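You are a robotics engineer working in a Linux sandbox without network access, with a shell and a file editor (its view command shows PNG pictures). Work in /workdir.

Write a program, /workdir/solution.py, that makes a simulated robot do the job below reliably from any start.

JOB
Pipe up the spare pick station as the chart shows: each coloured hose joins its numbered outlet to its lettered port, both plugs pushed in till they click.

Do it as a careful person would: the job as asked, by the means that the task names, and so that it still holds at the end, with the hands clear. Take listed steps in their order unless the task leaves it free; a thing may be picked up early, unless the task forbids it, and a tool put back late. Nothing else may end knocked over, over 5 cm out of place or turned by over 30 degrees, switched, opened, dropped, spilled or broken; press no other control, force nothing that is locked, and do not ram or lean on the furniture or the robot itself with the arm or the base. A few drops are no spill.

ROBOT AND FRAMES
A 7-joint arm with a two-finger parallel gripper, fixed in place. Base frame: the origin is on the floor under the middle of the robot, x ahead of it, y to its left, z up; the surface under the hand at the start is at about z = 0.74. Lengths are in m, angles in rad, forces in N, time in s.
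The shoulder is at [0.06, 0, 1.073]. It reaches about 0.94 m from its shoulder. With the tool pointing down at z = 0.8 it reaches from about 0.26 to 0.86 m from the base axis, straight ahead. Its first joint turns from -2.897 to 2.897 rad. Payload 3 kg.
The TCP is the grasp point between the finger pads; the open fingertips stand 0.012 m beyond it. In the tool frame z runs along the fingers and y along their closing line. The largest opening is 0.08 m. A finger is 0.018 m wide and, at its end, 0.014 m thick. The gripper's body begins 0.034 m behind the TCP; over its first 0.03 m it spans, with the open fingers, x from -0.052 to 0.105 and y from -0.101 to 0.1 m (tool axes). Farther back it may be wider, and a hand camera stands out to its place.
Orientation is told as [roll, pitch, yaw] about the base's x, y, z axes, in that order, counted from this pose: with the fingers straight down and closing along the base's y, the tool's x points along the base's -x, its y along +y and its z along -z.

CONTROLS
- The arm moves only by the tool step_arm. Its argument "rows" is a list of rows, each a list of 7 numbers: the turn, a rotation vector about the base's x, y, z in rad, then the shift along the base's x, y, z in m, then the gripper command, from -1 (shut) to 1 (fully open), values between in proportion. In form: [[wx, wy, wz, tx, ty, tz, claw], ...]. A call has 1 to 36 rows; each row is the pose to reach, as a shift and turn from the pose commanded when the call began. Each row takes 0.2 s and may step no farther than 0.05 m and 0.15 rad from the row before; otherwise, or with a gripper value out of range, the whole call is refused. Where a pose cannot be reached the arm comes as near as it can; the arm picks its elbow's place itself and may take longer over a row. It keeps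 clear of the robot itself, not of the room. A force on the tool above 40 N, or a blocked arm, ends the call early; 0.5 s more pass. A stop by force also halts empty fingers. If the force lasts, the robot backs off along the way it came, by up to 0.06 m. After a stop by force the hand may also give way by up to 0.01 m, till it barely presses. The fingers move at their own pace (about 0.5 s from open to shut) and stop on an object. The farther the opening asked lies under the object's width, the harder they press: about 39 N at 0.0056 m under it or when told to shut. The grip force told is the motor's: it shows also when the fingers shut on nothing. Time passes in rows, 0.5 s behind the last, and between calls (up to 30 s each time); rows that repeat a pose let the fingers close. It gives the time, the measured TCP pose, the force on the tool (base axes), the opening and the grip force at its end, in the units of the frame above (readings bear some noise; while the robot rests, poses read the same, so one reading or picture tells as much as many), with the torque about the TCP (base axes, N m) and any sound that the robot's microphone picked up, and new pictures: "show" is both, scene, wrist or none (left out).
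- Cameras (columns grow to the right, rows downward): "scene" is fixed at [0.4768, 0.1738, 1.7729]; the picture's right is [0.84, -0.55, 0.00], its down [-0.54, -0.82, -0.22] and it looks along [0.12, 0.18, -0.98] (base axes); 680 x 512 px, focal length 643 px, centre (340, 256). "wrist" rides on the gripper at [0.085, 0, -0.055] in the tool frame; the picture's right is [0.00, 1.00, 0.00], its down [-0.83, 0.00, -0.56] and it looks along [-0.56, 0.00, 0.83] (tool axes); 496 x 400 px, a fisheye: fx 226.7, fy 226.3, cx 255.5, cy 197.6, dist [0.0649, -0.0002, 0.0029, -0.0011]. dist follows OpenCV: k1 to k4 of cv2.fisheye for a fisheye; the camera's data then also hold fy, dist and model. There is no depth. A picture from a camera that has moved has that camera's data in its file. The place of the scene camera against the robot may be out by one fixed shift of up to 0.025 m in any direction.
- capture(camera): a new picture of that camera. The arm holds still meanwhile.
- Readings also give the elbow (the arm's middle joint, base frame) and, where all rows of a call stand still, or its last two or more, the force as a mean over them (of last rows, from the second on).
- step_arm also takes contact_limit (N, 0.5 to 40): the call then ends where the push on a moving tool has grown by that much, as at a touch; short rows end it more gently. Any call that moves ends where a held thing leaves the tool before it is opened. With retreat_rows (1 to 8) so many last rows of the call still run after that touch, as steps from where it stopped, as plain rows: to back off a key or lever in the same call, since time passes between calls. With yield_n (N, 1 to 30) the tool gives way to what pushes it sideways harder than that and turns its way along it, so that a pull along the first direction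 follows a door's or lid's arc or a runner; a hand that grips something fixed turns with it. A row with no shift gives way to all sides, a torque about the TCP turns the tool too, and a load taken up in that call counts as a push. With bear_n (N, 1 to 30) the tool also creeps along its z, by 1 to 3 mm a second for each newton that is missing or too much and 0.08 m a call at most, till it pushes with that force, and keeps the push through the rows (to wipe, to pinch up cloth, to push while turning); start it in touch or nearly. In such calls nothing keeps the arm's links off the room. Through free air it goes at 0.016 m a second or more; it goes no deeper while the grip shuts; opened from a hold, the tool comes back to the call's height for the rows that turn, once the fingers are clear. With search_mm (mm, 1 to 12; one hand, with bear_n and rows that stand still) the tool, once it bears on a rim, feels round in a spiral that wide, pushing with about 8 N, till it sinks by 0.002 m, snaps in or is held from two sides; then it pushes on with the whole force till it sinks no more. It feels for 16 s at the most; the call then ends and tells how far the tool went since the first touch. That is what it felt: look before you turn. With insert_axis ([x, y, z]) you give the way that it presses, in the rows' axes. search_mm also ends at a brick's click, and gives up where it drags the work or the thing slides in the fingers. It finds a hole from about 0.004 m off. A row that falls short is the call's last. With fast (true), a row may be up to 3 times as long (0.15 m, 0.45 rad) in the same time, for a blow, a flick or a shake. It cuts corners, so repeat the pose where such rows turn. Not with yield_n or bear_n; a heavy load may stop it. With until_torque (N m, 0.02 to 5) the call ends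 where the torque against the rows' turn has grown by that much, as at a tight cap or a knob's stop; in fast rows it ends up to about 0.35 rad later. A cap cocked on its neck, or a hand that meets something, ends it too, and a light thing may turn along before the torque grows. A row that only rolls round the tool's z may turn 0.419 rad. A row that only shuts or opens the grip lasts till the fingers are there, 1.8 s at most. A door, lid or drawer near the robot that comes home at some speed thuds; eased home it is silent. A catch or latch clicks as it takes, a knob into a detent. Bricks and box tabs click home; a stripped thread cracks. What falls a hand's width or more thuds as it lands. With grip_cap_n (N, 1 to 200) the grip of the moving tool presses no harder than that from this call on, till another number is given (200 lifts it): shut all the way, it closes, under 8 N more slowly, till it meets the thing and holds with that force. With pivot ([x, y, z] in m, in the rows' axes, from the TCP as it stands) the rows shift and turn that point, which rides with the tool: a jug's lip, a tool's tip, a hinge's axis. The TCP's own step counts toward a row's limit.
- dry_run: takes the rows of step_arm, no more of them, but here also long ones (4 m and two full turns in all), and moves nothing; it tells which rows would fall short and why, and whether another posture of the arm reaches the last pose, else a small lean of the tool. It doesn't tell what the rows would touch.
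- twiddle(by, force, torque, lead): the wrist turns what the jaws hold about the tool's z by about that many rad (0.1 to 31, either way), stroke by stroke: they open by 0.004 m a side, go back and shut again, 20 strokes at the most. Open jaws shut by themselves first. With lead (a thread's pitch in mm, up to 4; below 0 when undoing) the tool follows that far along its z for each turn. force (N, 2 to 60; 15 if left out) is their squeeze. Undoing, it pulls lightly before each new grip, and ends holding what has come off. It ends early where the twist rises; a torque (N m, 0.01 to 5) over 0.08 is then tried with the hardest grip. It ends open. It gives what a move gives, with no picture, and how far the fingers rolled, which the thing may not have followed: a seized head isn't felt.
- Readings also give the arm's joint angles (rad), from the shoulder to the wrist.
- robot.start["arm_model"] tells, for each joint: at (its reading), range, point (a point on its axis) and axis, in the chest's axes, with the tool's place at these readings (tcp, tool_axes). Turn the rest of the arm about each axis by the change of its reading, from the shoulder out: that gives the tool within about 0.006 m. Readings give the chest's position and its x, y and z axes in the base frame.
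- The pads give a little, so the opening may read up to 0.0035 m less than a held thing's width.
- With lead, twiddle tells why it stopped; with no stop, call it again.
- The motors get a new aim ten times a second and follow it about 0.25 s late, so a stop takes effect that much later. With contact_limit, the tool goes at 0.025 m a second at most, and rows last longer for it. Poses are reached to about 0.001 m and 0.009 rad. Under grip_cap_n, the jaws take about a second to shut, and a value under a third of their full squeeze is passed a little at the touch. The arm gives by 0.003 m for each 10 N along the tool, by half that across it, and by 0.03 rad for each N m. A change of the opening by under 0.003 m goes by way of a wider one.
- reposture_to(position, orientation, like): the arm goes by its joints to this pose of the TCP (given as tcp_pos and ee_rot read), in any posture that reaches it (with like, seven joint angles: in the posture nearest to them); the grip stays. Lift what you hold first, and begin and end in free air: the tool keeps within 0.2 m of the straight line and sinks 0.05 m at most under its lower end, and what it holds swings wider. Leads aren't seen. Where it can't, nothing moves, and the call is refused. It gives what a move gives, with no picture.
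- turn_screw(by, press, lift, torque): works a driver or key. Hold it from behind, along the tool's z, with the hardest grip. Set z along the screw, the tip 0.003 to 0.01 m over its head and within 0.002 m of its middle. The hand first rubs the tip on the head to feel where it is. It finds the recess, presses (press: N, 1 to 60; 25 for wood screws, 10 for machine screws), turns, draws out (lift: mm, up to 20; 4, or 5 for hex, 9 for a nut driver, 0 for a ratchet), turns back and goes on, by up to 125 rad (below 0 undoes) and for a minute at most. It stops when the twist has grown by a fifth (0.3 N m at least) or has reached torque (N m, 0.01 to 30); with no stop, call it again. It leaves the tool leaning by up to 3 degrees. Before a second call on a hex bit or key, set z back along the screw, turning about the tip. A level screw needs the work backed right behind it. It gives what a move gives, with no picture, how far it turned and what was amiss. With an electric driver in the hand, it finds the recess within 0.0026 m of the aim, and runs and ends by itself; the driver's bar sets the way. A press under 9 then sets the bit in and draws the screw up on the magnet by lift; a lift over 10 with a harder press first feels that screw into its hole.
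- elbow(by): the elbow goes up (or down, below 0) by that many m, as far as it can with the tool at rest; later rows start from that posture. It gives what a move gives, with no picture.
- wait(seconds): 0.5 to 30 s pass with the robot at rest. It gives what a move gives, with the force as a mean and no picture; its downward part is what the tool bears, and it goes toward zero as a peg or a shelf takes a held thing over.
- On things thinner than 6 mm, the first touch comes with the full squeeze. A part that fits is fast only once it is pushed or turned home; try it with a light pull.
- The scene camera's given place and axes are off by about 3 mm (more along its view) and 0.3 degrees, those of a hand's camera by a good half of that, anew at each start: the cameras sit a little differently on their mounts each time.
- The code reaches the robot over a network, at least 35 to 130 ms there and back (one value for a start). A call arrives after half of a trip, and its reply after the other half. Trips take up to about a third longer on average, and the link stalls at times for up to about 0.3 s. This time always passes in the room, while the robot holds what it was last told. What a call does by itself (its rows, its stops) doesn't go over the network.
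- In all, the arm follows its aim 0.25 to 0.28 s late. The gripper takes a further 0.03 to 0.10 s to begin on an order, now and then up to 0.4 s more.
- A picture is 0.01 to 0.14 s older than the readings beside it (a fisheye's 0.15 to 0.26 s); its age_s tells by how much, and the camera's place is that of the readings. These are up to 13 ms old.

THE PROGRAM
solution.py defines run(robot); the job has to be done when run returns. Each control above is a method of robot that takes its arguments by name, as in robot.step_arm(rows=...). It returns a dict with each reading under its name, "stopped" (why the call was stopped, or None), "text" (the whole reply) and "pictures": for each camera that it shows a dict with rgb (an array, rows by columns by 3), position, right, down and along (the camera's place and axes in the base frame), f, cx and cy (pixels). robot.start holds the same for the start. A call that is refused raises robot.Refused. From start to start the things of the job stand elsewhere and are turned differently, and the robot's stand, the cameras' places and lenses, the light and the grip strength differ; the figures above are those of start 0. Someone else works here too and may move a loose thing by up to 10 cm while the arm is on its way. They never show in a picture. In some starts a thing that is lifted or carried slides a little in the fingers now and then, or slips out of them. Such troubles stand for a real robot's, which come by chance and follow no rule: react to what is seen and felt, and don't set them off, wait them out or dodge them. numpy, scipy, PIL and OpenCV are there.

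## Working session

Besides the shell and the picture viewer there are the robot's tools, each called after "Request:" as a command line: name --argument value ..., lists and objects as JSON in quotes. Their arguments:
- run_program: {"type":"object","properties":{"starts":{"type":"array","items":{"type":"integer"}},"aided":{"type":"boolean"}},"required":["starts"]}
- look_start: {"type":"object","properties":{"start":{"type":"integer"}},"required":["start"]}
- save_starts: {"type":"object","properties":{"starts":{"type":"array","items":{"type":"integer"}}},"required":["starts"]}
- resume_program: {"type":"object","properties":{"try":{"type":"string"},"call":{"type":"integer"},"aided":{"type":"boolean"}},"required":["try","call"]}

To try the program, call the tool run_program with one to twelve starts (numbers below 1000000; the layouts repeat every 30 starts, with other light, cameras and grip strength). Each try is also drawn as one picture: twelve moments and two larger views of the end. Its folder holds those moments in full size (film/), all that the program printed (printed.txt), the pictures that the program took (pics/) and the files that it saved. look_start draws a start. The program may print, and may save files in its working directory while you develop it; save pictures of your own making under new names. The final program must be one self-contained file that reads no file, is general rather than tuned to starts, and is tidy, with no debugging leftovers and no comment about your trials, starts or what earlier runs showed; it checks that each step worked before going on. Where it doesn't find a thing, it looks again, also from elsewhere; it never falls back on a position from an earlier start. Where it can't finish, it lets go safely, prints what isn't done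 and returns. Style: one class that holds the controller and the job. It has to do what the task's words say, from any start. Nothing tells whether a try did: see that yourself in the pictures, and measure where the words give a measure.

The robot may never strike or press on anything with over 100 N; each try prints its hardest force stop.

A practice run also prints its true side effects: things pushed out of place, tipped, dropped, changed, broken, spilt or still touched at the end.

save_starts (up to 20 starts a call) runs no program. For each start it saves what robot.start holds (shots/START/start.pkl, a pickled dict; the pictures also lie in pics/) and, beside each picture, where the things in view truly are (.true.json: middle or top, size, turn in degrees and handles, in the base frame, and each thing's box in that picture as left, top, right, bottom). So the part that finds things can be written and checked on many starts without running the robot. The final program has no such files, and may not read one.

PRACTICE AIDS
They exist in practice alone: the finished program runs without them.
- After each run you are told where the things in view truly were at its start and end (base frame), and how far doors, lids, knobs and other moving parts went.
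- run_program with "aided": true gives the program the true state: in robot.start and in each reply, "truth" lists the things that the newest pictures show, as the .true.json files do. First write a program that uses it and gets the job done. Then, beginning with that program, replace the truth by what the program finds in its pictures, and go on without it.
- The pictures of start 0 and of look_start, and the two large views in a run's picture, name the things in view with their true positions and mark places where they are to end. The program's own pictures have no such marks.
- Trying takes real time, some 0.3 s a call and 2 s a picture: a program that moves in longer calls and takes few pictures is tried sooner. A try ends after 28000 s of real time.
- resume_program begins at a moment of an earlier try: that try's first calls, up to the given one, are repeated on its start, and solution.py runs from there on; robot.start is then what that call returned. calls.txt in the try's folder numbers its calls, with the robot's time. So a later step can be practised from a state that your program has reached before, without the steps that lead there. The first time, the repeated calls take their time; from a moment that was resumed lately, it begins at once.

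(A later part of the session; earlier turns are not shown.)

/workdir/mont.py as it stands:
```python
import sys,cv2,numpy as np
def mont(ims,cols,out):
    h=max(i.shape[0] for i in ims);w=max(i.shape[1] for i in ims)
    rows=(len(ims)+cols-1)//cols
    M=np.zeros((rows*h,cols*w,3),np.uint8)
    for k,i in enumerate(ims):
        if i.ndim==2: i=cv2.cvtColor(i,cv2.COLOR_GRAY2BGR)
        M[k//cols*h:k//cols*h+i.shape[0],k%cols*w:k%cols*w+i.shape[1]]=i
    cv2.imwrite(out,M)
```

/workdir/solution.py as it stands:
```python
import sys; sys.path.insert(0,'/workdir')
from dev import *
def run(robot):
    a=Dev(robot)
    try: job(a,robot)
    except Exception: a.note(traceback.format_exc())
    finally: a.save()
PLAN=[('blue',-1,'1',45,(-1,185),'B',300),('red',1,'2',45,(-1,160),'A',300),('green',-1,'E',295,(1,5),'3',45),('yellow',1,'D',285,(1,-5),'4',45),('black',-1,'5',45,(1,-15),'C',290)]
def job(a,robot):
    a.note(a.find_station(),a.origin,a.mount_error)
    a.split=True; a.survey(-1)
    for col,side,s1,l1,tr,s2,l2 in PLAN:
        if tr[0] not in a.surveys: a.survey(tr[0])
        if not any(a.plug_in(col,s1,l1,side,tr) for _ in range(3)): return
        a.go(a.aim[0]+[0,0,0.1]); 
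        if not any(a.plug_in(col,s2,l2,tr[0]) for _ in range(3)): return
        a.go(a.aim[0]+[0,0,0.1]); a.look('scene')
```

View /workdir/v/a.png

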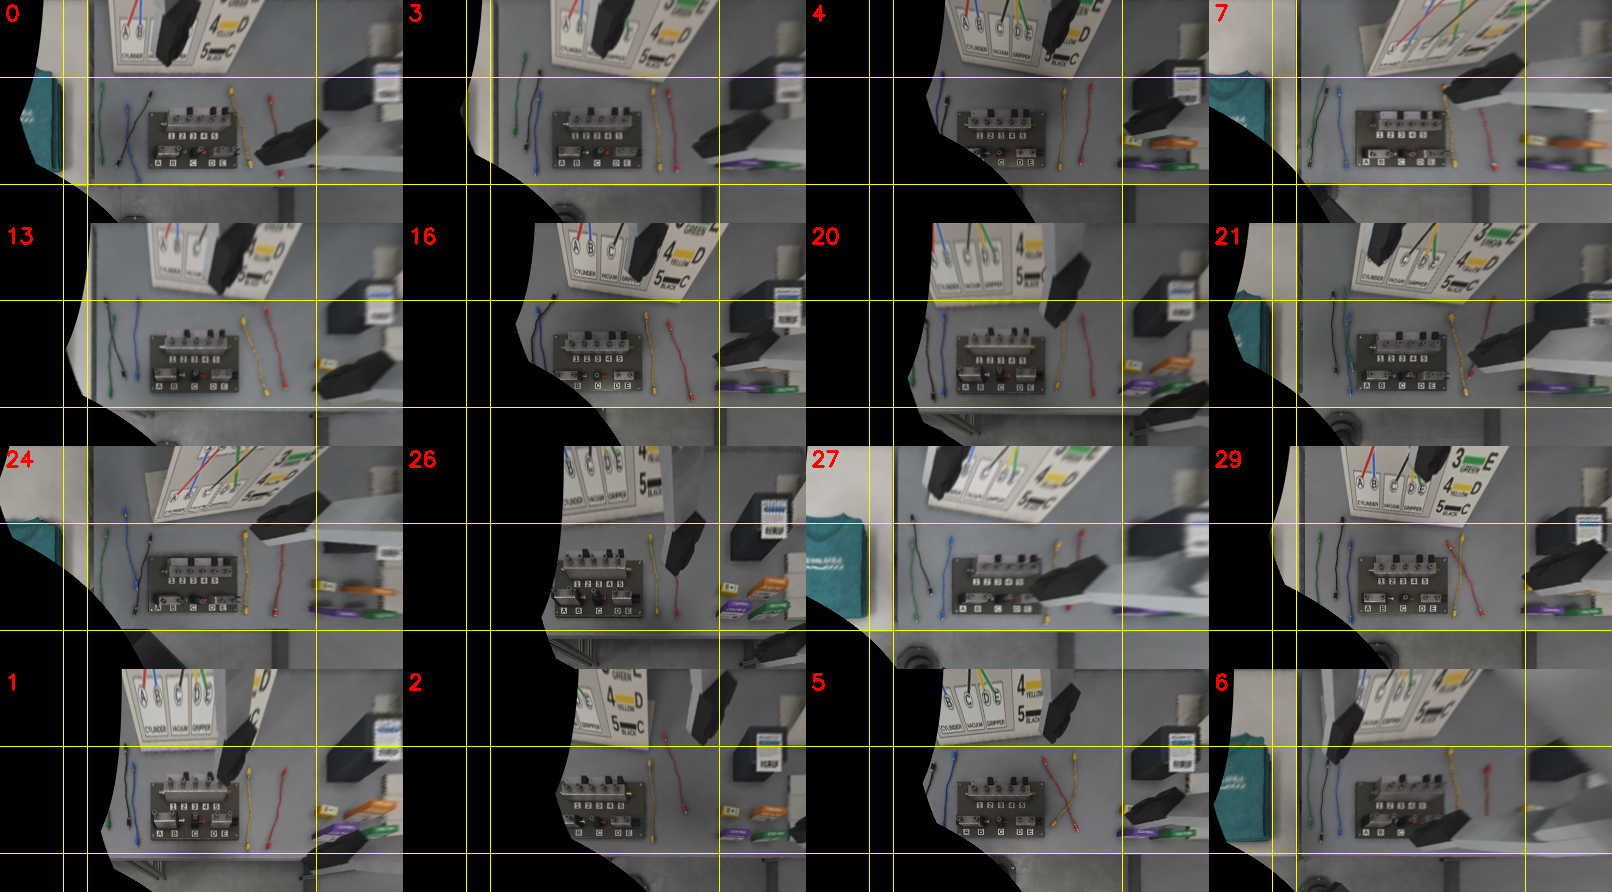

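```bash
cd /workdir && ls && wc -l core.py dev.py solution.py && cat core.py
```

```text
__pycache__
ba.pkl
ba.py
cam.py
coarse.pkl
col.py
core.py
core_v0.py
dev.py
ex1.py
ex2.py
ex3.py
ex4.py
kin.py
lib0.py
mont.py
pics
pl1.py
rep.sh
runs
shots
show.py
solution.py
start0
t_f.py
t_plug.py
v
  764 core.py
   56 dev.py
   17 solution.py
  837 total
"""Pipes up the pick station: five hoses, each from its outlet to its port."""
import cv2
import numpy as np
from scipy.optimize import least_squares
from scipy.spatial.transform import Rotation

# The station in its own frame: u to the right, v toward the chart, z above the floor.
LABEL_Z = 0.7502
SOCKETS = {
    "1": (-0.080, 0.05, 0.7993), "2": (-0.040, 0.05, 0.7993), "3": (0.0, 0.05, 0.7993),
    "4": (0.040, 0.05, 0.7993), "5": (0.080, 0.05, 0.7993),
    "A": (-0.130, -0.05, 0.7972), "B": (-0.075, -0.05, 0.7972), "C": (0.0, -0.05, 0.7911),
    "D": (0.070, -0.05, 0.7932), "E": (0.110, -0.05, 0.7932),
}
HOLES = np.array(list(SOCKETS.values()))
LABELS = np.array([(u, v - 0.033, LABEL_Z) for u, v, _ in HOLES])

TABLE_Z = 0.740
# What the hand has to keep clear of, in the same frame: (u from, u to, v from, v to, top).
FIXTURES = [
    (-0.370, 0.900, -0.165, 0.600, TABLE_Z), (-0.165, 0.165, -0.103, 0.106, 0.750),
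    (-0.105, 0.105, 0.033, 0.095, 0.786), (-0.122, 0.122, 0.042, 0.058, 0.776),
    (-0.146, -0.035, -0.066, -0.034, 0.785), (-0.015, 0.035, -0.066, -0.034, 0.777),
    (0.055, 0.148, -0.066, -0.034, 0.779), (-0.900, -0.385, -0.300, 0.600, 0.778),
    (-0.900, -0.470, -0.200, 0.600, 0.850), (0.440, 0.900, -0.165, 0.600, 0.850),
]
CHART_FOOT, CHART_SLOPE, CHART_TOP = 0.22, 0.5, 1.01

# The hand in the tool frame: (half width, outline in x and z). The fingers are added by their opening.
HAND_PARTS = [
    (0.101, [(-0.021, -0.034), (0.021, -0.034), (0.030, -0.107), (-0.030, -0.107)]),
    (0.012, [(-0.030, -0.046), (-0.052, -0.046), (-0.052, -0.086), (-0.030, -0.086)]),
    (0.014, [(0.073, -0.063), (0.097, -0.047), (0.112, -0.070), (0.088, -0.087)]),
    (0.045, [(-0.045, -0.107), (0.045, -0.107), (0.060, -0.300), (-0.060, -0.300)]),
]
FINGER_OUTLINE = [(-0.009, 0.012), (0.009, 0.012), (0.009, -0.034), (-0.009, -0.034)]

# A plug along its axis, measured from the middle of its coloured body: (from, to, radius).
NOSE, BODY, COLLAR = (0.010, 0.022, 0.003), (-0.010, 0.010, 0.0062), (-0.017, -0.010, 0.0045)
LYING_Z = TABLE_Z + 0.006
TINTS = {"blue": (-0.63, -0.01, 0.64), "red": (0.75, -0.35, -0.40),
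         "green": (-0.40, 0.52, -0.12), "yellow": (0.52, 0.31, -0.83)}

SLANT = np.radians(44)
TRAILS = {"1": 185, "2": 160, "E": 5, "D": -5, "5": -15}
GRIP = 0.0075
TRAIL = 0.21
HANG = 0.08
CRUISE_Z = 1.0

UP = np.array([0.0, 0.0, 1.0])
SHOULDER = np.array([0.06, 0.0, 1.073])
TOOL_DOWN = np.diag([-1.0, 1.0, -1.0])
CAMERA_AT = np.array([0.085, 0.0, -0.055])
CAMERA_ALONG = np.array([-0.56, 0.0, 0.828])


def unit(v):
    v = np.asarray(v, float)
    return v / np.maximum(np.linalg.norm(v, axis=-1, keepdims=True), 1e-12)


def turn(vector):
    return Rotation.from_rotvec(vector).as_matrix()


def turn_between(first, second):
    return Rotation.from_matrix(second @ first.T).as_rotvec()


def heading(angle):
    return np.array([np.cos(angle), np.sin(angle), 0.0])


def tool_axes(yaw, tilt):
    """Fingers down, then tipped toward the heading yaw; the camera is on the side away from it."""
    return turn([0, 0, yaw]) @ turn([0, -tilt, 0]) @ TOOL_DOWN


def wrap(angle):
    return (angle + np.pi) % (2 * np.pi) - np.pi


def bearing(place):
    """The direction in which a place lies from the shoulder."""
    return np.arctan2(place[1], place[0] - SHOULDER[0])


def yaw_and_tilt(place, axes):
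    """A tool pose as a yaw within the wrist's range, followed by a rotation vector that tips the fingers."""
    rotation = axes @ TOOL_DOWN
    *_, z, w = Rotation.from_matrix(rotation).as_quat()
    middle = bearing(place) + np.pi / 4
    yaw = middle + wrap(2 * np.arctan2(z, w) - middle)
    return yaw, turn_between(np.eye(3), turn(-yaw * UP) @ rotation)


def upright(place, axes, height):
    """The pose over a place with the fingers straight down, drawn in as far as the arm's length asks."""
    reach = 0.088 + np.sqrt(0.69 ** 2 - (height - 0.866) ** 2)
    spot = (place - SHOULDER) * [1, 1, 0]
    spot = SHOULDER + spot * min(1.0, reach / np.linalg.norm(spot))
    yaw = np.clip(yaw_and_tilt(place, axes)[0], bearing(place) - 1.95, bearing(place) + 3.52)
    return np.r_[spot[:2], height], turn(yaw * UP) @ TOOL_DOWN


def shell(outline, left, right, gap=0.006):
    """Points all over the rim of an outline in x and z, drawn out along y."""
    corners = np.array(outline)
    rim = np.vstack([np.linspace(a, b, 2 + int(np.linalg.norm(b - a) / gap))
                     for a, b in zip(corners, np.roll(corners, -1, 0))])
    return np.array([(x, y, z) for y in np.linspace(left, right, 2 + int(abs(right - left) / gap)) for x, z in rim])


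HAND = np.vstack([shell(outline, -half, half) for half, outline in HAND_PARTS])
FINGER = shell(FINGER_OUTLINE, 0, 0.014, 0.003)
FINGER[:, 1] *= np.interp(FINGER[:, 2], [-0.022, -0.006], [1.86, 1.0])


def project(view, points):
    """Pixel places of points in the base frame; those behind the camera land outside the picture."""
    c = (np.asarray(points, float) - view["position"]) @ view["axes"].T
    if view["dist"] is None:
        scale = 1.0 / np.maximum(c[..., 2], 1e-4)
    else:
        radius = np.maximum(np.hypot(c[..., 0], c[..., 1]), 1e-9)
        angle = np.minimum(np.arctan2(radius, c[..., 2]), 1.9)
        scale = angle * np.polyval([*view["dist"][::-1], 1.0], angle ** 2) / radius
    return c[..., :2] * scale[..., None] * view["focal"] + view["centre"]


def sample(view, points, image=None):
    """The picture's values at a grid of points."""
    pixels = project(view, points).astype(np.float32)
    source = view["rgb"] if image is None else image
    return cv2.remap(source, pixels[..., 0], pixels[..., 1], cv2.INTER_LINEAR)


def grid(origin, across, along, xs, ys):
    return origin + xs[None, :, None] * across + ys[:, None, None] * along


def peak(score):
    """Column and row of a score map's top, to a fraction of a cell; None if it lies on the rim."""
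    j, i = np.unravel_index(score.argmax(), score.shape)
    if not (0 < i < score.shape[1] - 1 and 0 < j < score.shape[0] - 1):
        return None
    shift = [0.5 * (a - c) / min(a - 2 * b + c, -1e-9) for a, b, c in (score[j, i - 1:i + 2], score[j - 1:j + 2, i])]
    return np.array([i, j]) + shift


def paint(patch, colour, cell):
    """How much of each pixel (0 to 1) is of a hose's colour; cell is a pixel's size in m."""
    if colour == "black":
        bright = patch.max(2) + 2
        size = 2 * int(0.011 / cell) + 1
        ground = cv2.morphologyEx(cv2.blur(bright, (size // 5, size // 5)), cv2.MORPH_CLOSE, np.ones((size, size)))
        return np.clip((0.92 - bright / ground) / 0.6, 0, 1)
    shade = np.log(patch + 4)
    chroma = shade - shade.mean(2, keepdims=True)
    tint = np.array(TINTS[colour], np.float32)
    strength = chroma @ tint / np.linalg.norm(tint)
    likeness = strength / (np.linalg.norm(chroma, axis=2) + 1e-3)
    return np.clip(strength / np.linalg.norm(tint), 0, 1) * np.clip((likeness - 0.8) / 0.12, 0, 1)


class PipeUp:
    def __init__(self, robot):
        self.robot = robot
        self.now = robot.start
        self.aim = (self.position, self.axes)
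        self.opening = 0.08
        self.mount_error = np.zeros(6)
        self.origin = None
        self.frame = None
        self.seated = {}
        self.surveys = {}
        self.held = None

    # ------------------------------------------------------------------ motion

    @property
    def position(self):
        return np.array(self.now["tcp_pos"], float)

    @property
    def axes(self):
        return Rotation.from_euler("xyz", self.now["ee_rot"]).as_matrix() @ TOOL_DOWN

    def rows(self, poses):
        start, start_axes = self.aim
        claw = float(np.clip(self.opening / 0.04 - 1, -1, 1))
        rows, last = [], np.zeros(3)
        for place, axes in poses:
            short = turn_between(start_axes, axes)
            last = min(short, short - 2 * np.pi * unit(short), key=lambda vector: np.linalg.norm(vector - last))
            rows.append([*last.tolist(), *(place - start).tolist(), claw])
        return rows

    def send(self, poses, **options):
        """One call of step_arm through the given poses. Tells whether it ran to its end."""
        self.now = self.robot.step_arm(rows=self.rows(poses), **options)
        self.aim = (self.position, self.axes) if self.now["stopped"] else poses[-1]
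        return not self.now["stopped"]

    def path(self, waypoints, step, swing):
        """Poses through the waypoints that never turn the wrist past its end stop."""
        poses, place = [], self.aim[0]
        yaw, tilt = yaw_and_tilt(*self.aim)
        for goal, goal_axes in waypoints:
            goal_yaw, goal_tilt = yaw_and_tilt(goal, goal_axes)
            angle = np.hypot(goal_yaw - yaw, np.linalg.norm(goal_tilt - tilt))
            count = int(np.ceil(max(np.linalg.norm(goal - place) / step, angle / swing) - 1e-6))
            for k in np.linspace(0, 1, count + 1)[1:]:
                axes = turn((yaw + k * (goal_yaw - yaw)) * UP) @ turn(tilt + k * (goal_tilt - tilt)) @ TOOL_DOWN
                poses.append((place + k * (goal - place), axes))
            place, yaw, tilt = goal, goal_yaw, goal_tilt
        return poses or [self.aim]

    def reaches(self, waypoints):
        return "would fall short" not in self.robot.dry_run(rows=self.rows(self.path(waypoints, 0.3, 0.6)[:36]))

    def follow(self, waypoints, step=0.045, swing=0.12, rest=0, **options):
        poses = self.path(waypoints, step, swing)
        poses += [poses[-1]] * rest
        return all(self.send(poses[k:k + 24], **options) for k in range(0, len(poses), 24))

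    def go(self, place, axes=None, **options):
        return self.follow([(np.asarray(place, float), self.aim[1] if axes is None else axes)], **options)

    def set_opening(self, opening, rows=3, **options):
        self.opening = opening
        self.send([self.aim] * rows, **options)

    def over(self, place, axes):
        """Waypoints to a pose; a long way or a wide turn is made upright, at a height that clears the hoses."""
        start, start_axes = self.aim
        swing = abs(yaw_and_tilt(start, start_axes)[0] - yaw_and_tilt(place, axes)[0])
        if np.linalg.norm((place - start)[:2]) < 0.1 and swing < 0.7:
            return [(place, axes)]
        height = max(start[2], place[2], CRUISE_Z)
        return [(np.r_[start[:2], max(start[2], 0.93)], start_axes), upright(start, start_axes, height),
                upright(place, axes, height), (np.r_[place[:2], max(place[2], 0.93)], axes), (place, axes)]

    def straighten(self):
        """Rises and brings a swung-out elbow or a flipped wrist back to the plain posture."""
        joints = self.now["joint angles"]
        if abs(joints[2]) < 0.45 and abs(joints[4]) < 1.2 and joints[5] > 0:
            return
        self.go(np.r_[self.aim[0][:2], max(self.aim[0][2], CRUISE_Z + 0.04)])
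        place, axes = upright(*self.aim, self.aim[0][2])
        like = [bearing(place), 0.2, 0.0, 2.0, 0.0, 0.9, bearing(place) - yaw_and_tilt(place, axes)[0]]
        try:
            self.now = self.robot.reposture_to(
                position=place.tolist(), like=[float(angle) for angle in like],
                orientation=Rotation.from_matrix(axes @ TOOL_DOWN).as_euler("xyz").tolist())
            self.aim = (self.position, self.axes)
        except self.robot.Refused:
            self.debug("refused")

    def clearance(self, place, axes, opening, floor=TABLE_Z):
        """How near the hand at this pose comes to anything rigid; the fingers may go down to the floor given."""
        boxes = FIXTURES + [(u - 0.008, u + 0.008, v - 0.008, v + 0.008, z) for u, v, z in HOLES]
        boxes += [(u - 0.005, u + 0.005, v - 0.005, v + 0.005, z + 0.028) for u, v, z in map(SOCKETS.get, self.seated)]
        finger = FINGER + [0, opening / 2, 0]
        points = self.to_station(place + np.vstack([HAND, finger, finger * [1, -1, 1]]) @ axes.T)
        u, v, z = points.T
        gaps = [np.maximum((CHART_FOOT + CHART_SLOPE * (z - TABLE_Z) - v) / np.hypot(1, CHART_SLOPE), z - CHART_TOP).min()]
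        for left, right, front, back, top in boxes:
            outside = np.array([np.maximum(left - u, u - right), np.maximum(front - v, v - back), z - top])
            gap = np.linalg.norm(np.maximum(outside, 0), axis=0) + np.minimum(outside.max(0), 0)
            gaps.append(gap[:len(HAND) if top <= floor else None].min())
        return min(gaps)

    # ----------------------------------------------------------------- cameras

    def view_of(self, picture):
        axes = Rotation.from_matrix([picture["right"], picture["down"], picture["along"]]).as_matrix()
        fisheye = picture.get("model") == "fisheye"
        rgb = np.asarray(picture["rgb"], np.float32)
        shade = np.log(rgb[rgb.min(2) >= np.median(rgb.min(2))] + 4)
        cast = np.exp(np.median(shade - shade.mean(1, keepdims=True), axis=0))
        view = {"rgb": rgb / cast, "given": (np.array(picture["position"], float), axes),
                "focal": np.array([picture["f"], picture.get("fy", picture["f"])], float),
                "centre": np.array([picture["cx"], picture["cy"]], float),
                "dist": np.array(picture["dist"], float) if fisheye else None,
                "tool": (self.position, self.axes), "width": self.now["gripper_width"]}
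        return self.remount(view, self.mount_error if fisheye else np.zeros(6))

    @staticmethod
    def remount(view, error):
        place, axes = view["given"]
        return {**view, "position": place + axes.T @ error[:3], "axes": turn(error[3:]) @ axes}

    def look(self, camera="wrist"):
        return self.view_of(self.robot.capture(camera=camera)["pictures"][camera])

    def look_at(self, target, distance, yaw, tilt):
        axes = tool_axes(yaw, tilt)
        self.go(target - axes @ (CAMERA_ALONG * distance + CAMERA_AT), axes, rest=2)
        return self.look()

    # ----------------------------------------------------------------- station

    def to_base(self, points):
        return self.origin + np.asarray(points, float) @ self.frame.T

    def to_station(self, points):
        return (np.asarray(points, float) - self.origin) @ self.frame

    @staticmethod
    def spot_station(view):
        """Where the pattern of ten white labels fits the picture best: score (0 to 1), x, y, yaw."""
        cell = 0.002
        xs, ys = np.arange(0.0, 1.0, cell), np.arange(-0.7, 0.8, cell)
        shade = np.log(sample(view, grid(UP * LABEL_Z, heading(0), heading(np.pi / 2), xs, ys)).min(2) + 12)
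        radius = np.hypot(*np.mgrid[-9:10, -9:10]) * cell
        label, ground = (radius >= 0.006) & (radius <= 0.0105), (radius >= 0.0145) & (radius <= 0.018)
< truncated lines 352-517 >
...grees + 180), tilt)

    def survey(self, side):
        """A picture from above of the table to the left (-1) or right (1) of the station."""
        axes = self.pointing(90 - 90 * side, -0.45)
        place = self.to_base([0.27 * side, 0.03, TABLE_Z]) - axes @ (CAMERA_ALONG * 0.32 + CAMERA_AT)
        self.opening = 0.08
        self.straighten()
        self.follow(self.over(place, axes), rest=1)
        self.surveys[side] = self.look()
        return self.surveys[side]

    def loose_plugs(self, side, colour):
        """The plugs of a colour that lie on one side of the station, as (middle, axis)."""
        view = self.survey(side)
        plugs = []
        for _, middle, axis in self.spot_plugs(view, colour)[:6]:
            u, v, _ = self.to_station(middle)
            if 0.15 < u * side < (0.44 if side > 0 else 0.375):
                middle, axis, likeness = self.fit_plug([view], colour, middle, axis, keep_height=True)
                if likeness > 0.84:
                    plugs.append((middle, axis))
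        return plugs

    def clutter(self, side, colour):
        """A function that tells how far points on the table are from the hoses of other colours."""
        cell = 0.001
        us, vs = np.arange(-0.46, 0.52, cell), np.arange(-0.22, 0.40, cell)
        patch = sample(self.surveys[side], grid(self.to_base([0, 0, TABLE_Z + 0.003]), *self.frame.T[:2], us, vs))
        others = [other for other in (*TINTS, "black") if other != colour and other not in self.seated.values()]
        taken = sum((paint(patch, other, cell) > 0.4 for other in others), np.zeros(patch.shape[:2]))
        room = cv2.distanceTransform(np.uint8(taken == 0), cv2.DIST_L2, 3) * cell

        def distance(points):
            columns, rows = np.rint((self.to_station(points)[:, :2] - [us[0], vs[0]]) / cell).astype(int).T
            return room[np.clip(rows, 0, len(vs) - 1), np.clip(columns, 0, len(us) - 1)].min()

        return distance

    def rank_spots(self, spots, side, colour):
        """Sorts spots (middle, axis, cost) by how well a plug that lies there can be picked up for plugging."""
        distance = self.clutter(side, colour)

        def cost(spot):
            middle, axis, extra = spot
            u, v, _ = self.to_station(middle + 0.02 * axis)
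            room = distance(middle + np.outer([-0.018, -0.006, 0.006, 0.018], axis))
            gap = self.clearance(*self.grasp_pose(middle, axis, SLANT), 0.03)
            return (extra + max(0.025 - room, 0) / 0.025 + 3 * max(0.010 - gap, 0) / 0.010
                    + max(-0.11 - v, -0.345 - u, u - 0.40, 0) / 0.015)

        return [spot[:2] for spot in sorted(spots, key=cost)]

    def trail_spots(self, socket, side, colour, wish):
        spots = [(np.r_[self.to_base(SOCKETS[socket])[:2], LYING_Z] + TRAIL * self.outward(wish + off),
                  self.outward(wish + off), abs(off) / 60) for off in range(-40, 41, 4)]
        return self.rank_spots(spots, side, colour)

    # --------------------------------------------------------------- picking

    @staticmethod
    def grasp_pose(middle, axis, slant, flip=False):
        """The tool's pose on a lying plug, with the fingers at the angle slant to the way its nose points."""
        top = unit(UP - axis * axis[2])
        z = np.cos(slant) * axis - np.sin(slant) * top
        x = (np.sin(slant) * axis + np.cos(slant) * top) * (-1 if flip else 1)
        place = middle - GRIP * np.cos(slant) / np.cos(SLANT) * axis + (0.012 * np.sin(slant) + 0.009 * abs(np.cos(slant)) - 0.005) * top
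        place[2] = max(place[2], TABLE_Z + 0.001 + 0.012 * abs(z[2]) + 0.009 * abs(x[2]))
        return place, np.column_stack([x, np.cross(z, x), z])

    def measure(self, colour, middle, axis, slant, flip):
        """Looks at a plug from close by, from two sides. Gives its pose, or None if it is not there."""
        place, axes = self.grasp_pose(middle, axis, slant, flip)
        level = unit(np.cross(axes[:, 1], UP))
        stand = place + 0.075 * UP - 0.03 * level
        self.opening = 0.08
        views = []
        for sideways in (0.055, -0.055):
            goal = stand + sideways * axes[:, 1]
            self.follow([(goal, axes)] if views else self.over(goal, axes), rest=1)
            views.append(self.look())
        flat = self.fit_plug(views, colour, middle, axis, keep_height=True)
        free = self.fit_plug(views, colour, flat[0], flat[1])
        self.debug("measure", colour, flat, free)
        lifted = (free[0][2] > LYING_Z + 0.0025 or abs(free[1][2]) > 0.16) and free[2] > flat[2]
        middle, axis, likeness = free if lifted else flat
        middle[2] = max(middle[2], TABLE_Z + NOSE[2] - 0.02 * axis[2])
        return (middle, axis) if likeness > 0.8 else None

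    def gauge(self, colour):
        """How far the held plug has slid along its axis, by the ends of its coloured body; None if it isn't seen."""
        view = self.look()
        middle, axis = self.position + self.axes @ self.held[0], self.axes @ self.held[1]
        cell = 0.00025
        lengths = np.arange(-0.030, 0.030, cell)
        facing = unit(view["position"] - middle)
        strip = sample(view, grid(middle + 0.005 * facing, self.axes[:, 1], axis, np.arange(-8, 9) * 0.0004, lengths))
        if colour == "black":
            cover = -np.log(strip.mean((1, 2)) + 8)
        else:
            cover = paint(strip, colour, cell).mean(1)
        ends = np.repeat([-1, 1, 0, 1, -1], [16, 16, 48, 16, 16]) / 32
        score = np.correlate(cover, ends)
        k = score.argmax()
        shift = lengths[k] + (len(ends) - 1) / 2 * cell
        self.debug("gauge", colour, shift, score[k])
        return shift if score[k] > 0.15 else None

    def holds(self):
        return 0.008 < self.now["gripper_width"] < 0.0135

    def pick(self, colour, middle, axis, slant, flip=False):
        seen = self.measure(colour, middle, axis, slant, flip)
        if seen is None:
            return False
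        middle, axis = seen
        place, axes = self.grasp_pose(middle, axis, slant, flip)
        if self.clearance(place, axes, 0.024) < 0.001:
            return False
        self.opening = 0.024
        if self.go(place + 0.04 * UP, axes) and self.follow([(place + 0.005 * UP, axes), (place, axes)], step=0.012, rest=1):
            for _ in range(3):
                self.set_opening(0.0)
                self.held = (self.axes.T @ (middle - self.position) * [1, 0, 1], unit(self.axes.T @ axis * [1, 0, 1]))
                if not self.holds() or (slant == SLANT and not self.regauge(colour)):
                    break
                if slant != SLANT or abs(self.grip_error()) < 0.0025:
                    return True
                middle = self.position + self.axes @ self.held[0]
                place = self.aim[0] + self.grip_error() * unit(axis * [1, 1, 0])
                self.set_opening(0.018, rows=2)
                if self.clearance(place, axes, 0.018) < 0.001 or not self.go(place, step=0.005, rest=1):
                    break
        self.let_go(0.05 * UP)
        return False

    def grip_error(self):
        """How much farther than is best the held plug stands out of the fingers."""
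        return self.held[0] @ self.held[1] - GRIP

    def regauge(self, colour):
        shift = self.gauge(colour) if self.holds() else None
        if shift is None:
            return False
        self.held = (self.held[0] + shift * self.held[1], self.held[1])
        return True

    def let_go(self, retreat):
        self.set_opening(0.022, rows=2)
        self.held = None
        self.go(self.aim[0] + retreat, step=0.02)

    def shift_plug(self, colour, middle, axis, goals):
        """Moves a plug that the hand cannot take at a slant to the first of the goals that it can get to."""
        grasps = [(slant, flip, self.grasp_pose(middle, axis, slant, flip))
                  for slant in np.radians([90, 75, 105, 60, 120]) for flip in (False, True)]
        grasps.sort(key=lambda grasp: abs(grasp[0] - np.pi / 2) - 100 * min(self.clearance(*grasp[2], 0.024), 0.008))
        for slant, flip, start in grasps:
            if self.clearance(*start, 0.024) < 0.002:
                continue
            ends = (self.grasp_pose(*goal, slant, flip) for goal in goals[:30])
            end = next((end for end in ends if self.clearance(*end, 0.024) > 0.004
                        and abs(yaw_and_tilt(*start)[0] - yaw_and_tilt(*end)[0]) < np.pi), None)
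            if end is None:
                continue
            route = [(start[0] + 0.05 * UP, start[1]), (end[0] + 0.05 * UP, end[1]), (end[0] + 0.012 * UP, end[1])]
            if self.reaches(self.over(start[0] + 0.075 * UP, start[1]) + [start] + route):
                self.debug("shift", self.to_station(end[0]), np.degrees(slant), flip)
                if self.pick(colour, middle, axis, slant, flip):
                    self.follow(route, step=0.025)
                    self.go(end[0] + 0.002 * UP, step=0.01)
                    self.let_go(0.08 * UP)
                return True
        return False

    # -------------------------------------------------------------- plugging

    def plug_pose(self, socket, lean, held, height):
        """The tool's pose, leaning toward lean, that has a held plug upright with its tip this high over a socket."""
        middle, axis = held
        axes = self.pointing(lean, np.arctan2(axis[0], axis[2]))
        return self.to_base(SOCKETS[socket]) + height * UP - axes @ (middle + NOSE[1] * axis), axes

    def leans(self, socket, wish, held):
        """The directions in which the hand has room to lean at a socket, nearest to the wish first."""
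        for lean in sorted(range(wish - 50, wish + 51, 5), key=lambda lean: abs(lean - wish)):
            if self.clearance(*self.plug_pose(socket, lean, held, -0.012), 0.022) > 0.002:
                yield lean

    def laying_route(self, socket, lean, spot, share):
        """Waypoints that lift a hose clear and lay it down with its free plug toward the spot, that share of the way."""
        place, axes = self.aim
        goal, trail = spot
        stage, lean_axes = self.plug_pose(socket, lean, self.held, 0.045)
        tail = unit(trail - max(trail @ self.outward(lean), 0) * self.outward(lean))
        tipped = turn(0.5 * np.cross(UP, tail)) @ lean_axes
        above = stage + share * (goal + 0.02 * trail - HANG * tail - stage)
        crossing = self.to_station(place)[0] * self.to_station(goal)[0] < 0
        height = 1.19 if crossing and self.seated else 1.08 if crossing else 1.03
        return [(place + 0.05 * UP, axes), upright(place, axes, height), upright(above + HANG * tail, lean_axes, height),
                (np.r_[above[:2], 1.02], tipped), (np.r_[above[:2], 0.92], tipped), (stage + 0.01 * UP, tipped),
                (stage, lean_axes)]

    def tethered_route(self, socket, lean):
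        """Waypoints that take a hose's second plug over the other hoses to a socket."""
        place, axes = self.aim
        stage, lean_axes = self.plug_pose(socket, lean, self.held, 0.045)
        inward = unit((self.origin - place) * [1, 1, 0])
        return [(place + 0.03 * UP, axes), upright(place + 0.09 * inward, axes, 0.94),
                upright(stage + 0.02 * self.outward(lean), lean_axes, 0.955), (stage, lean_axes)]

    def depth(self, socket):
        return SOCKETS[socket][2] - self.to_station(self.position + self.axes @ (self.held[0] + NOSE[1] * self.held[1]))[2]

    def insert(self, colour, socket, lean):
        """Pushes the held plug home and tries it with a light pull."""
        for _ in range(3):
            if not self.regauge(colour):
                return False
            self.go(*self.plug_pose(socket, lean, self.held, 0.002), step=0.015, rest=1)
            self.send([self.aim] * 3, bear_n=24, search_mm=5, insert_axis=[0, 0, -1])
            clicked = "heard" in self.now
            self.debug("insert", socket, self.now.get("heard"), self.depth(socket))
            if clicked and self.depth(socket) > 0.008:
                self.seated[socket] = colour
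                self.look()
                self.let_go(-0.06 * self.axes[:, 2])
                return True
            self.go(*self.plug_pose(socket, lean, self.held, 0.03), step=0.01)
        return False

    def plug_in(self, colour, socket, wish, side, trail=None):
        """Takes a loose plug of a hose to a socket. trail is (side, direction) for the hose's free end."""
        plugs = self.loose_plugs(side, colour)
        self.debug("plugs", colour, [(self.to_station(m), a @ self.frame) for m, a in plugs])
        if not plugs:
            return False
        spot = self.trail_spots(socket, trail[0], colour, trail[1])[0] if trail else None

        def routes():
            for lean in self.leans(socket, wish, self.held):
                bottom = self.plug_pose(socket, lean, self.held, -0.012)
                for share in (1.0, 0.7, 0.45) if trail else (1.0,):
                    route = self.laying_route(socket, lean, spot, share) if trail else self.tethered_route(socket, lean)
                    if self.reaches(route + [bottom]):
                        self.debug("lean", lean, share)
                        yield lean, route

        plugs.sort(key=lambda plug: self.to_station(plug[0])[1])
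        for middle, axis in plugs:
            start = self.grasp_pose(middle, axis, SLANT)
            self.debug("gap", self.clearance(*start, 0.024), spot and (self.to_station(spot[0]), spot[1] @ self.frame))
            if self.clearance(*start, 0.024) > 0.003 and self.reaches(self.over(start[0] + 0.075 * UP, start[1]) + [start]):
                if not self.pick(colour, middle, axis, SLANT):
                    return False
                lean, route = next(routes(), (None, None))
                if lean is None:
                    self.let_go(0.05 * UP)
                    raise RuntimeError("no lean")
                self.carry(colour, route)
                if not self.insert(colour, socket, lean):
                    raise RuntimeError("no insert")
                return True
        for middle, axis in plugs:
            if trail:
                spots = [(self.to_base([side * u, v, LYING_Z]), turn(np.radians(angle) * UP) @ axis)
                         for u in np.arange(0.23, 0.34, 0.015) for v in self.to_station(middle)[1] + np.array([0, 0.03])
                         for angle in (-40, -20, 0, 20, 40)]
                goals = self.rank_spots([(m, a, np.linalg.norm(m - middle) / 0.2 + (1 - a @ axis)) for m, a in spots], side, colour)
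            else:
                first = next(name for name, tint in self.seated.items() if tint == colour)
                goals = self.trail_spots(first, side, colour, TRAILS[first])
            if self.shift_plug(colour, middle, axis, goals):
                break
        return False

    def carry(self, colour, route):
        self.follow(route, step=0.03, rest=1)

    def debug(self, *values):
        pass
```

```bash
cd /workdir && cat dev.py && cat solution.py && cat rep.sh && cat show.py
```

```text
import sys,pickle,time,numpy as np,traceback
np.set_printoptions(precision=4,suppress=True,linewidth=220)
import core
from core import *
def fmt(x):
    if isinstance(x,(float,np.floating)): return '%.4f'%x
    if isinstance(x,(list,tuple)): return '('+' '.join(map(fmt,x))+')'
    return str(x)
class Dev(PipeUp):
    def __init__(s,robot):
        s.log=[]; s.f=open('dev.txt','w'); s.g=open('calls_dev.txt','w'); s.tag=''; s.T=[]; super().__init__(robot)
    def note(s,*a): print('%6.1f'%s.now['time_s'],*map(fmt,a),file=s.f,flush=True)
    def debug(s,*a):
        if a[0]=='measure':
            out=[]
            for m,ax,lk in a[2:]:
                t=s.near(a[1],m)
                e=None if t is None else ((m+0.0025*ax-t['centre'])@np.c_[unit(ax*[1,1,0]),np.cross(UP,unit(ax*[1,1,0])),UP]*1000).round(1)
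                out+=['| err',e,'yaw %.1f'%((np.degrees(np.arctan2(ax[1],ax[0]))-t['yaw'])%180-90) if t else '','z %.4f pitch %.1f lk %.2f'%(m[2],np.degrees(np.arcsin(ax[2])),lk)]
            s.note('measure',a[1],*out); return
        if a[0]=='gauge':
            m=s.position+s.axes@s.held[0]; t=s.near(a[1],m)
            if t:
                ax=s.axes@s.held[1]; e=(t['centre']-m-0.0025*ax)@np.c_[ax,s.axes[:,1],np.cross(ax,s.axes[:,1])]*1000
                a=(*a,'true shift',e.round(1),'w',s.now['gripper_width'])
        s.note(*a)
    def near(s,col,m):
        T=[t for t in s.T if t['name']==col+' hose plug']
        return min(T,key=lambda t:np.linalg.norm(t['centre']-m)) if T else None
    def send(s,poses,**o):
        r=super().send(poses,**o); n=s.now
        err=np.linalg.norm(s.position-poses[-1][0]); ang=np.linalg.norm(turn_between(poses[-1][1],s.axes))
        print('%6.1f'%n['time_s'],len(poses),s.to_station(s.position) if s.origin is not None else '','F',n.get('mean force',n['ft_force']),'w',n['gripper_width'],'q',np.round(n['joint angles'],2),o,file=s.g,flush=True)
        if n['stopped']: s.note('   STOP',n['stopped'][:110])
        elif err>0.003 or ang>0.03: s.note('   SHORT',err,ang,np.round(n['joint angles'],2))
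        if 'heard' in n: s.note('   HEARD',n['heard'])
        return r
    def reaches(s,w):
        r=s.robot.dry_run(rows=s.rows(s.path(w,0.3,0.6)[:36]))
        if 'would fall short' in r: s.note('   dry',len(s.path(w,0.3,0.6)),r['would fall short'][:110])
        return 'would fall short' not in r
    def look(s,camera='wrist',tag=None):
        r=s.robot.capture(camera=camera); s.T=r.get('truth') or []
        v=s.view_of(r['pictures'][camera])
        s.log.append({**v,'rgb':v['rgb'].clip(0,255).astype(np.uint8),'cam':camera,'tag':'%s %.0f'%(tag or sys._getframe(1).f_code.co_name,s.now['time_s']),'t':s.now['time_s'],'truth':s.T,'held':s.held,'origin':s.origin,'frame':s.frame,'seated':dict(s.seated)}); return v
    def st(s,t=''):
        o=s.now; s.note(t,o['tcp_pos'],'err',(s.position-s.aim[0])*1000,turn_between(s.aim[1],s.axes).round(3),'F',o.get('mean force',o['ft_force']),'w',o['gripper_width'],o['grasp_force'],'q',np.round(o['joint angles'],2))
    def save(s): pickle.dump(s.log,open('log.pkl','wb'))
    def carry(s,colour,route):
        if not getattr(s,'split',False): return super().carry(colour,route)
        for k,w in enumerate(route):
            s.follow([w],step=0.03,rest=2)
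            if k>=3 and k!=5:
                s.look('scene','carry%d'%k)
                P=[s.to_station(t['centre']).round(3) for t in s.T if t['name']==colour+' hose plug' and np.linalg.norm(t['centre']-s.position)>0.03]
                s.note('  carry',k,s.to_station(s.position).round(3),P)
import sys; sys.path.insert(0,'/workdir')
from dev import *
def run(robot):
    a=Dev(robot)
    try: job(a,robot)
    except Exception: a.note(traceback.format_exc())
    finally: a.save()
PLAN=[('blue',-1,'1',45,(-1,185),'B',300),('red',1,'2',45,(-1,160),'A',300),('green',-1,'E',295,(1,5),'3',45),('yellow',1,'D',285,(1,-5),'4',45),('black',-1,'5',45,(1,-15),'C',290)]
def job(a,robot):
    a.note(a.find_station(),a.origin,a.mount_error)
    a.split=True; a.survey(-1)
    for col,side,s1,l1,tr,s2,l2 in PLAN:
        if tr[0] not in a.surveys: a.survey(tr[0])
        if not any(a.plug_in(col,s1,l1,side,tr) for _ in range(3)): return
        a.go(a.aim[0]+[0,0,0.1]); 
        if not any(a.plug_in(col,s2,l2,tr[0]) for _ in range(3)): return
        a.go(a.aim[0]+[0,0,0.1]); a.look('scene')
#!/bin/bash
for d in /workdir/runs/$1*; do echo "== $d"; grep -v "it sank and\|HEARD snap" $d/dev.txt | sed 's/(1 is at the shoulder)//; s/; another posture.*//; s/  */ /g' | cut -c1-${2:-170}; done
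import sys,pickle,cv2,glob
from mont import mont
# show.py run cam cols crop(x0,y0,x1,y1) scale [idx...]
run=glob.glob('runs/%s*'%sys.argv[1])[0]
L=[p for p in pickle.load(open(run+'/log.pkl','rb')) if p['cam']==sys.argv[2]]
cols=int(sys.argv[3]); x0,y0,x1,y1=map(int,sys.argv[4].split(',')); sc=float(sys.argv[5])
idx=[int(x) for x in sys.argv[6:]] or range(len(L))
ims=[]
for k in idx:
    i=cv2.resize(cv2.cvtColor(L[k]['rgb'].astype('uint8'),cv2.COLOR_RGB2BGR)[y0:y1,x0:x1],None,fx=sc,fy=sc,interpolation=cv2.INTER_CUBIC)
    cv2.putText(i,'%d %s'%(k,L[k].get('tag','')),(4,16),0,0.55,(0,255,255),1); ims.append(i)
mont(ims,cols,'v/%s.png'%('a' if sys.argv[2]=='scene' else 'b')); print(len(L))
```

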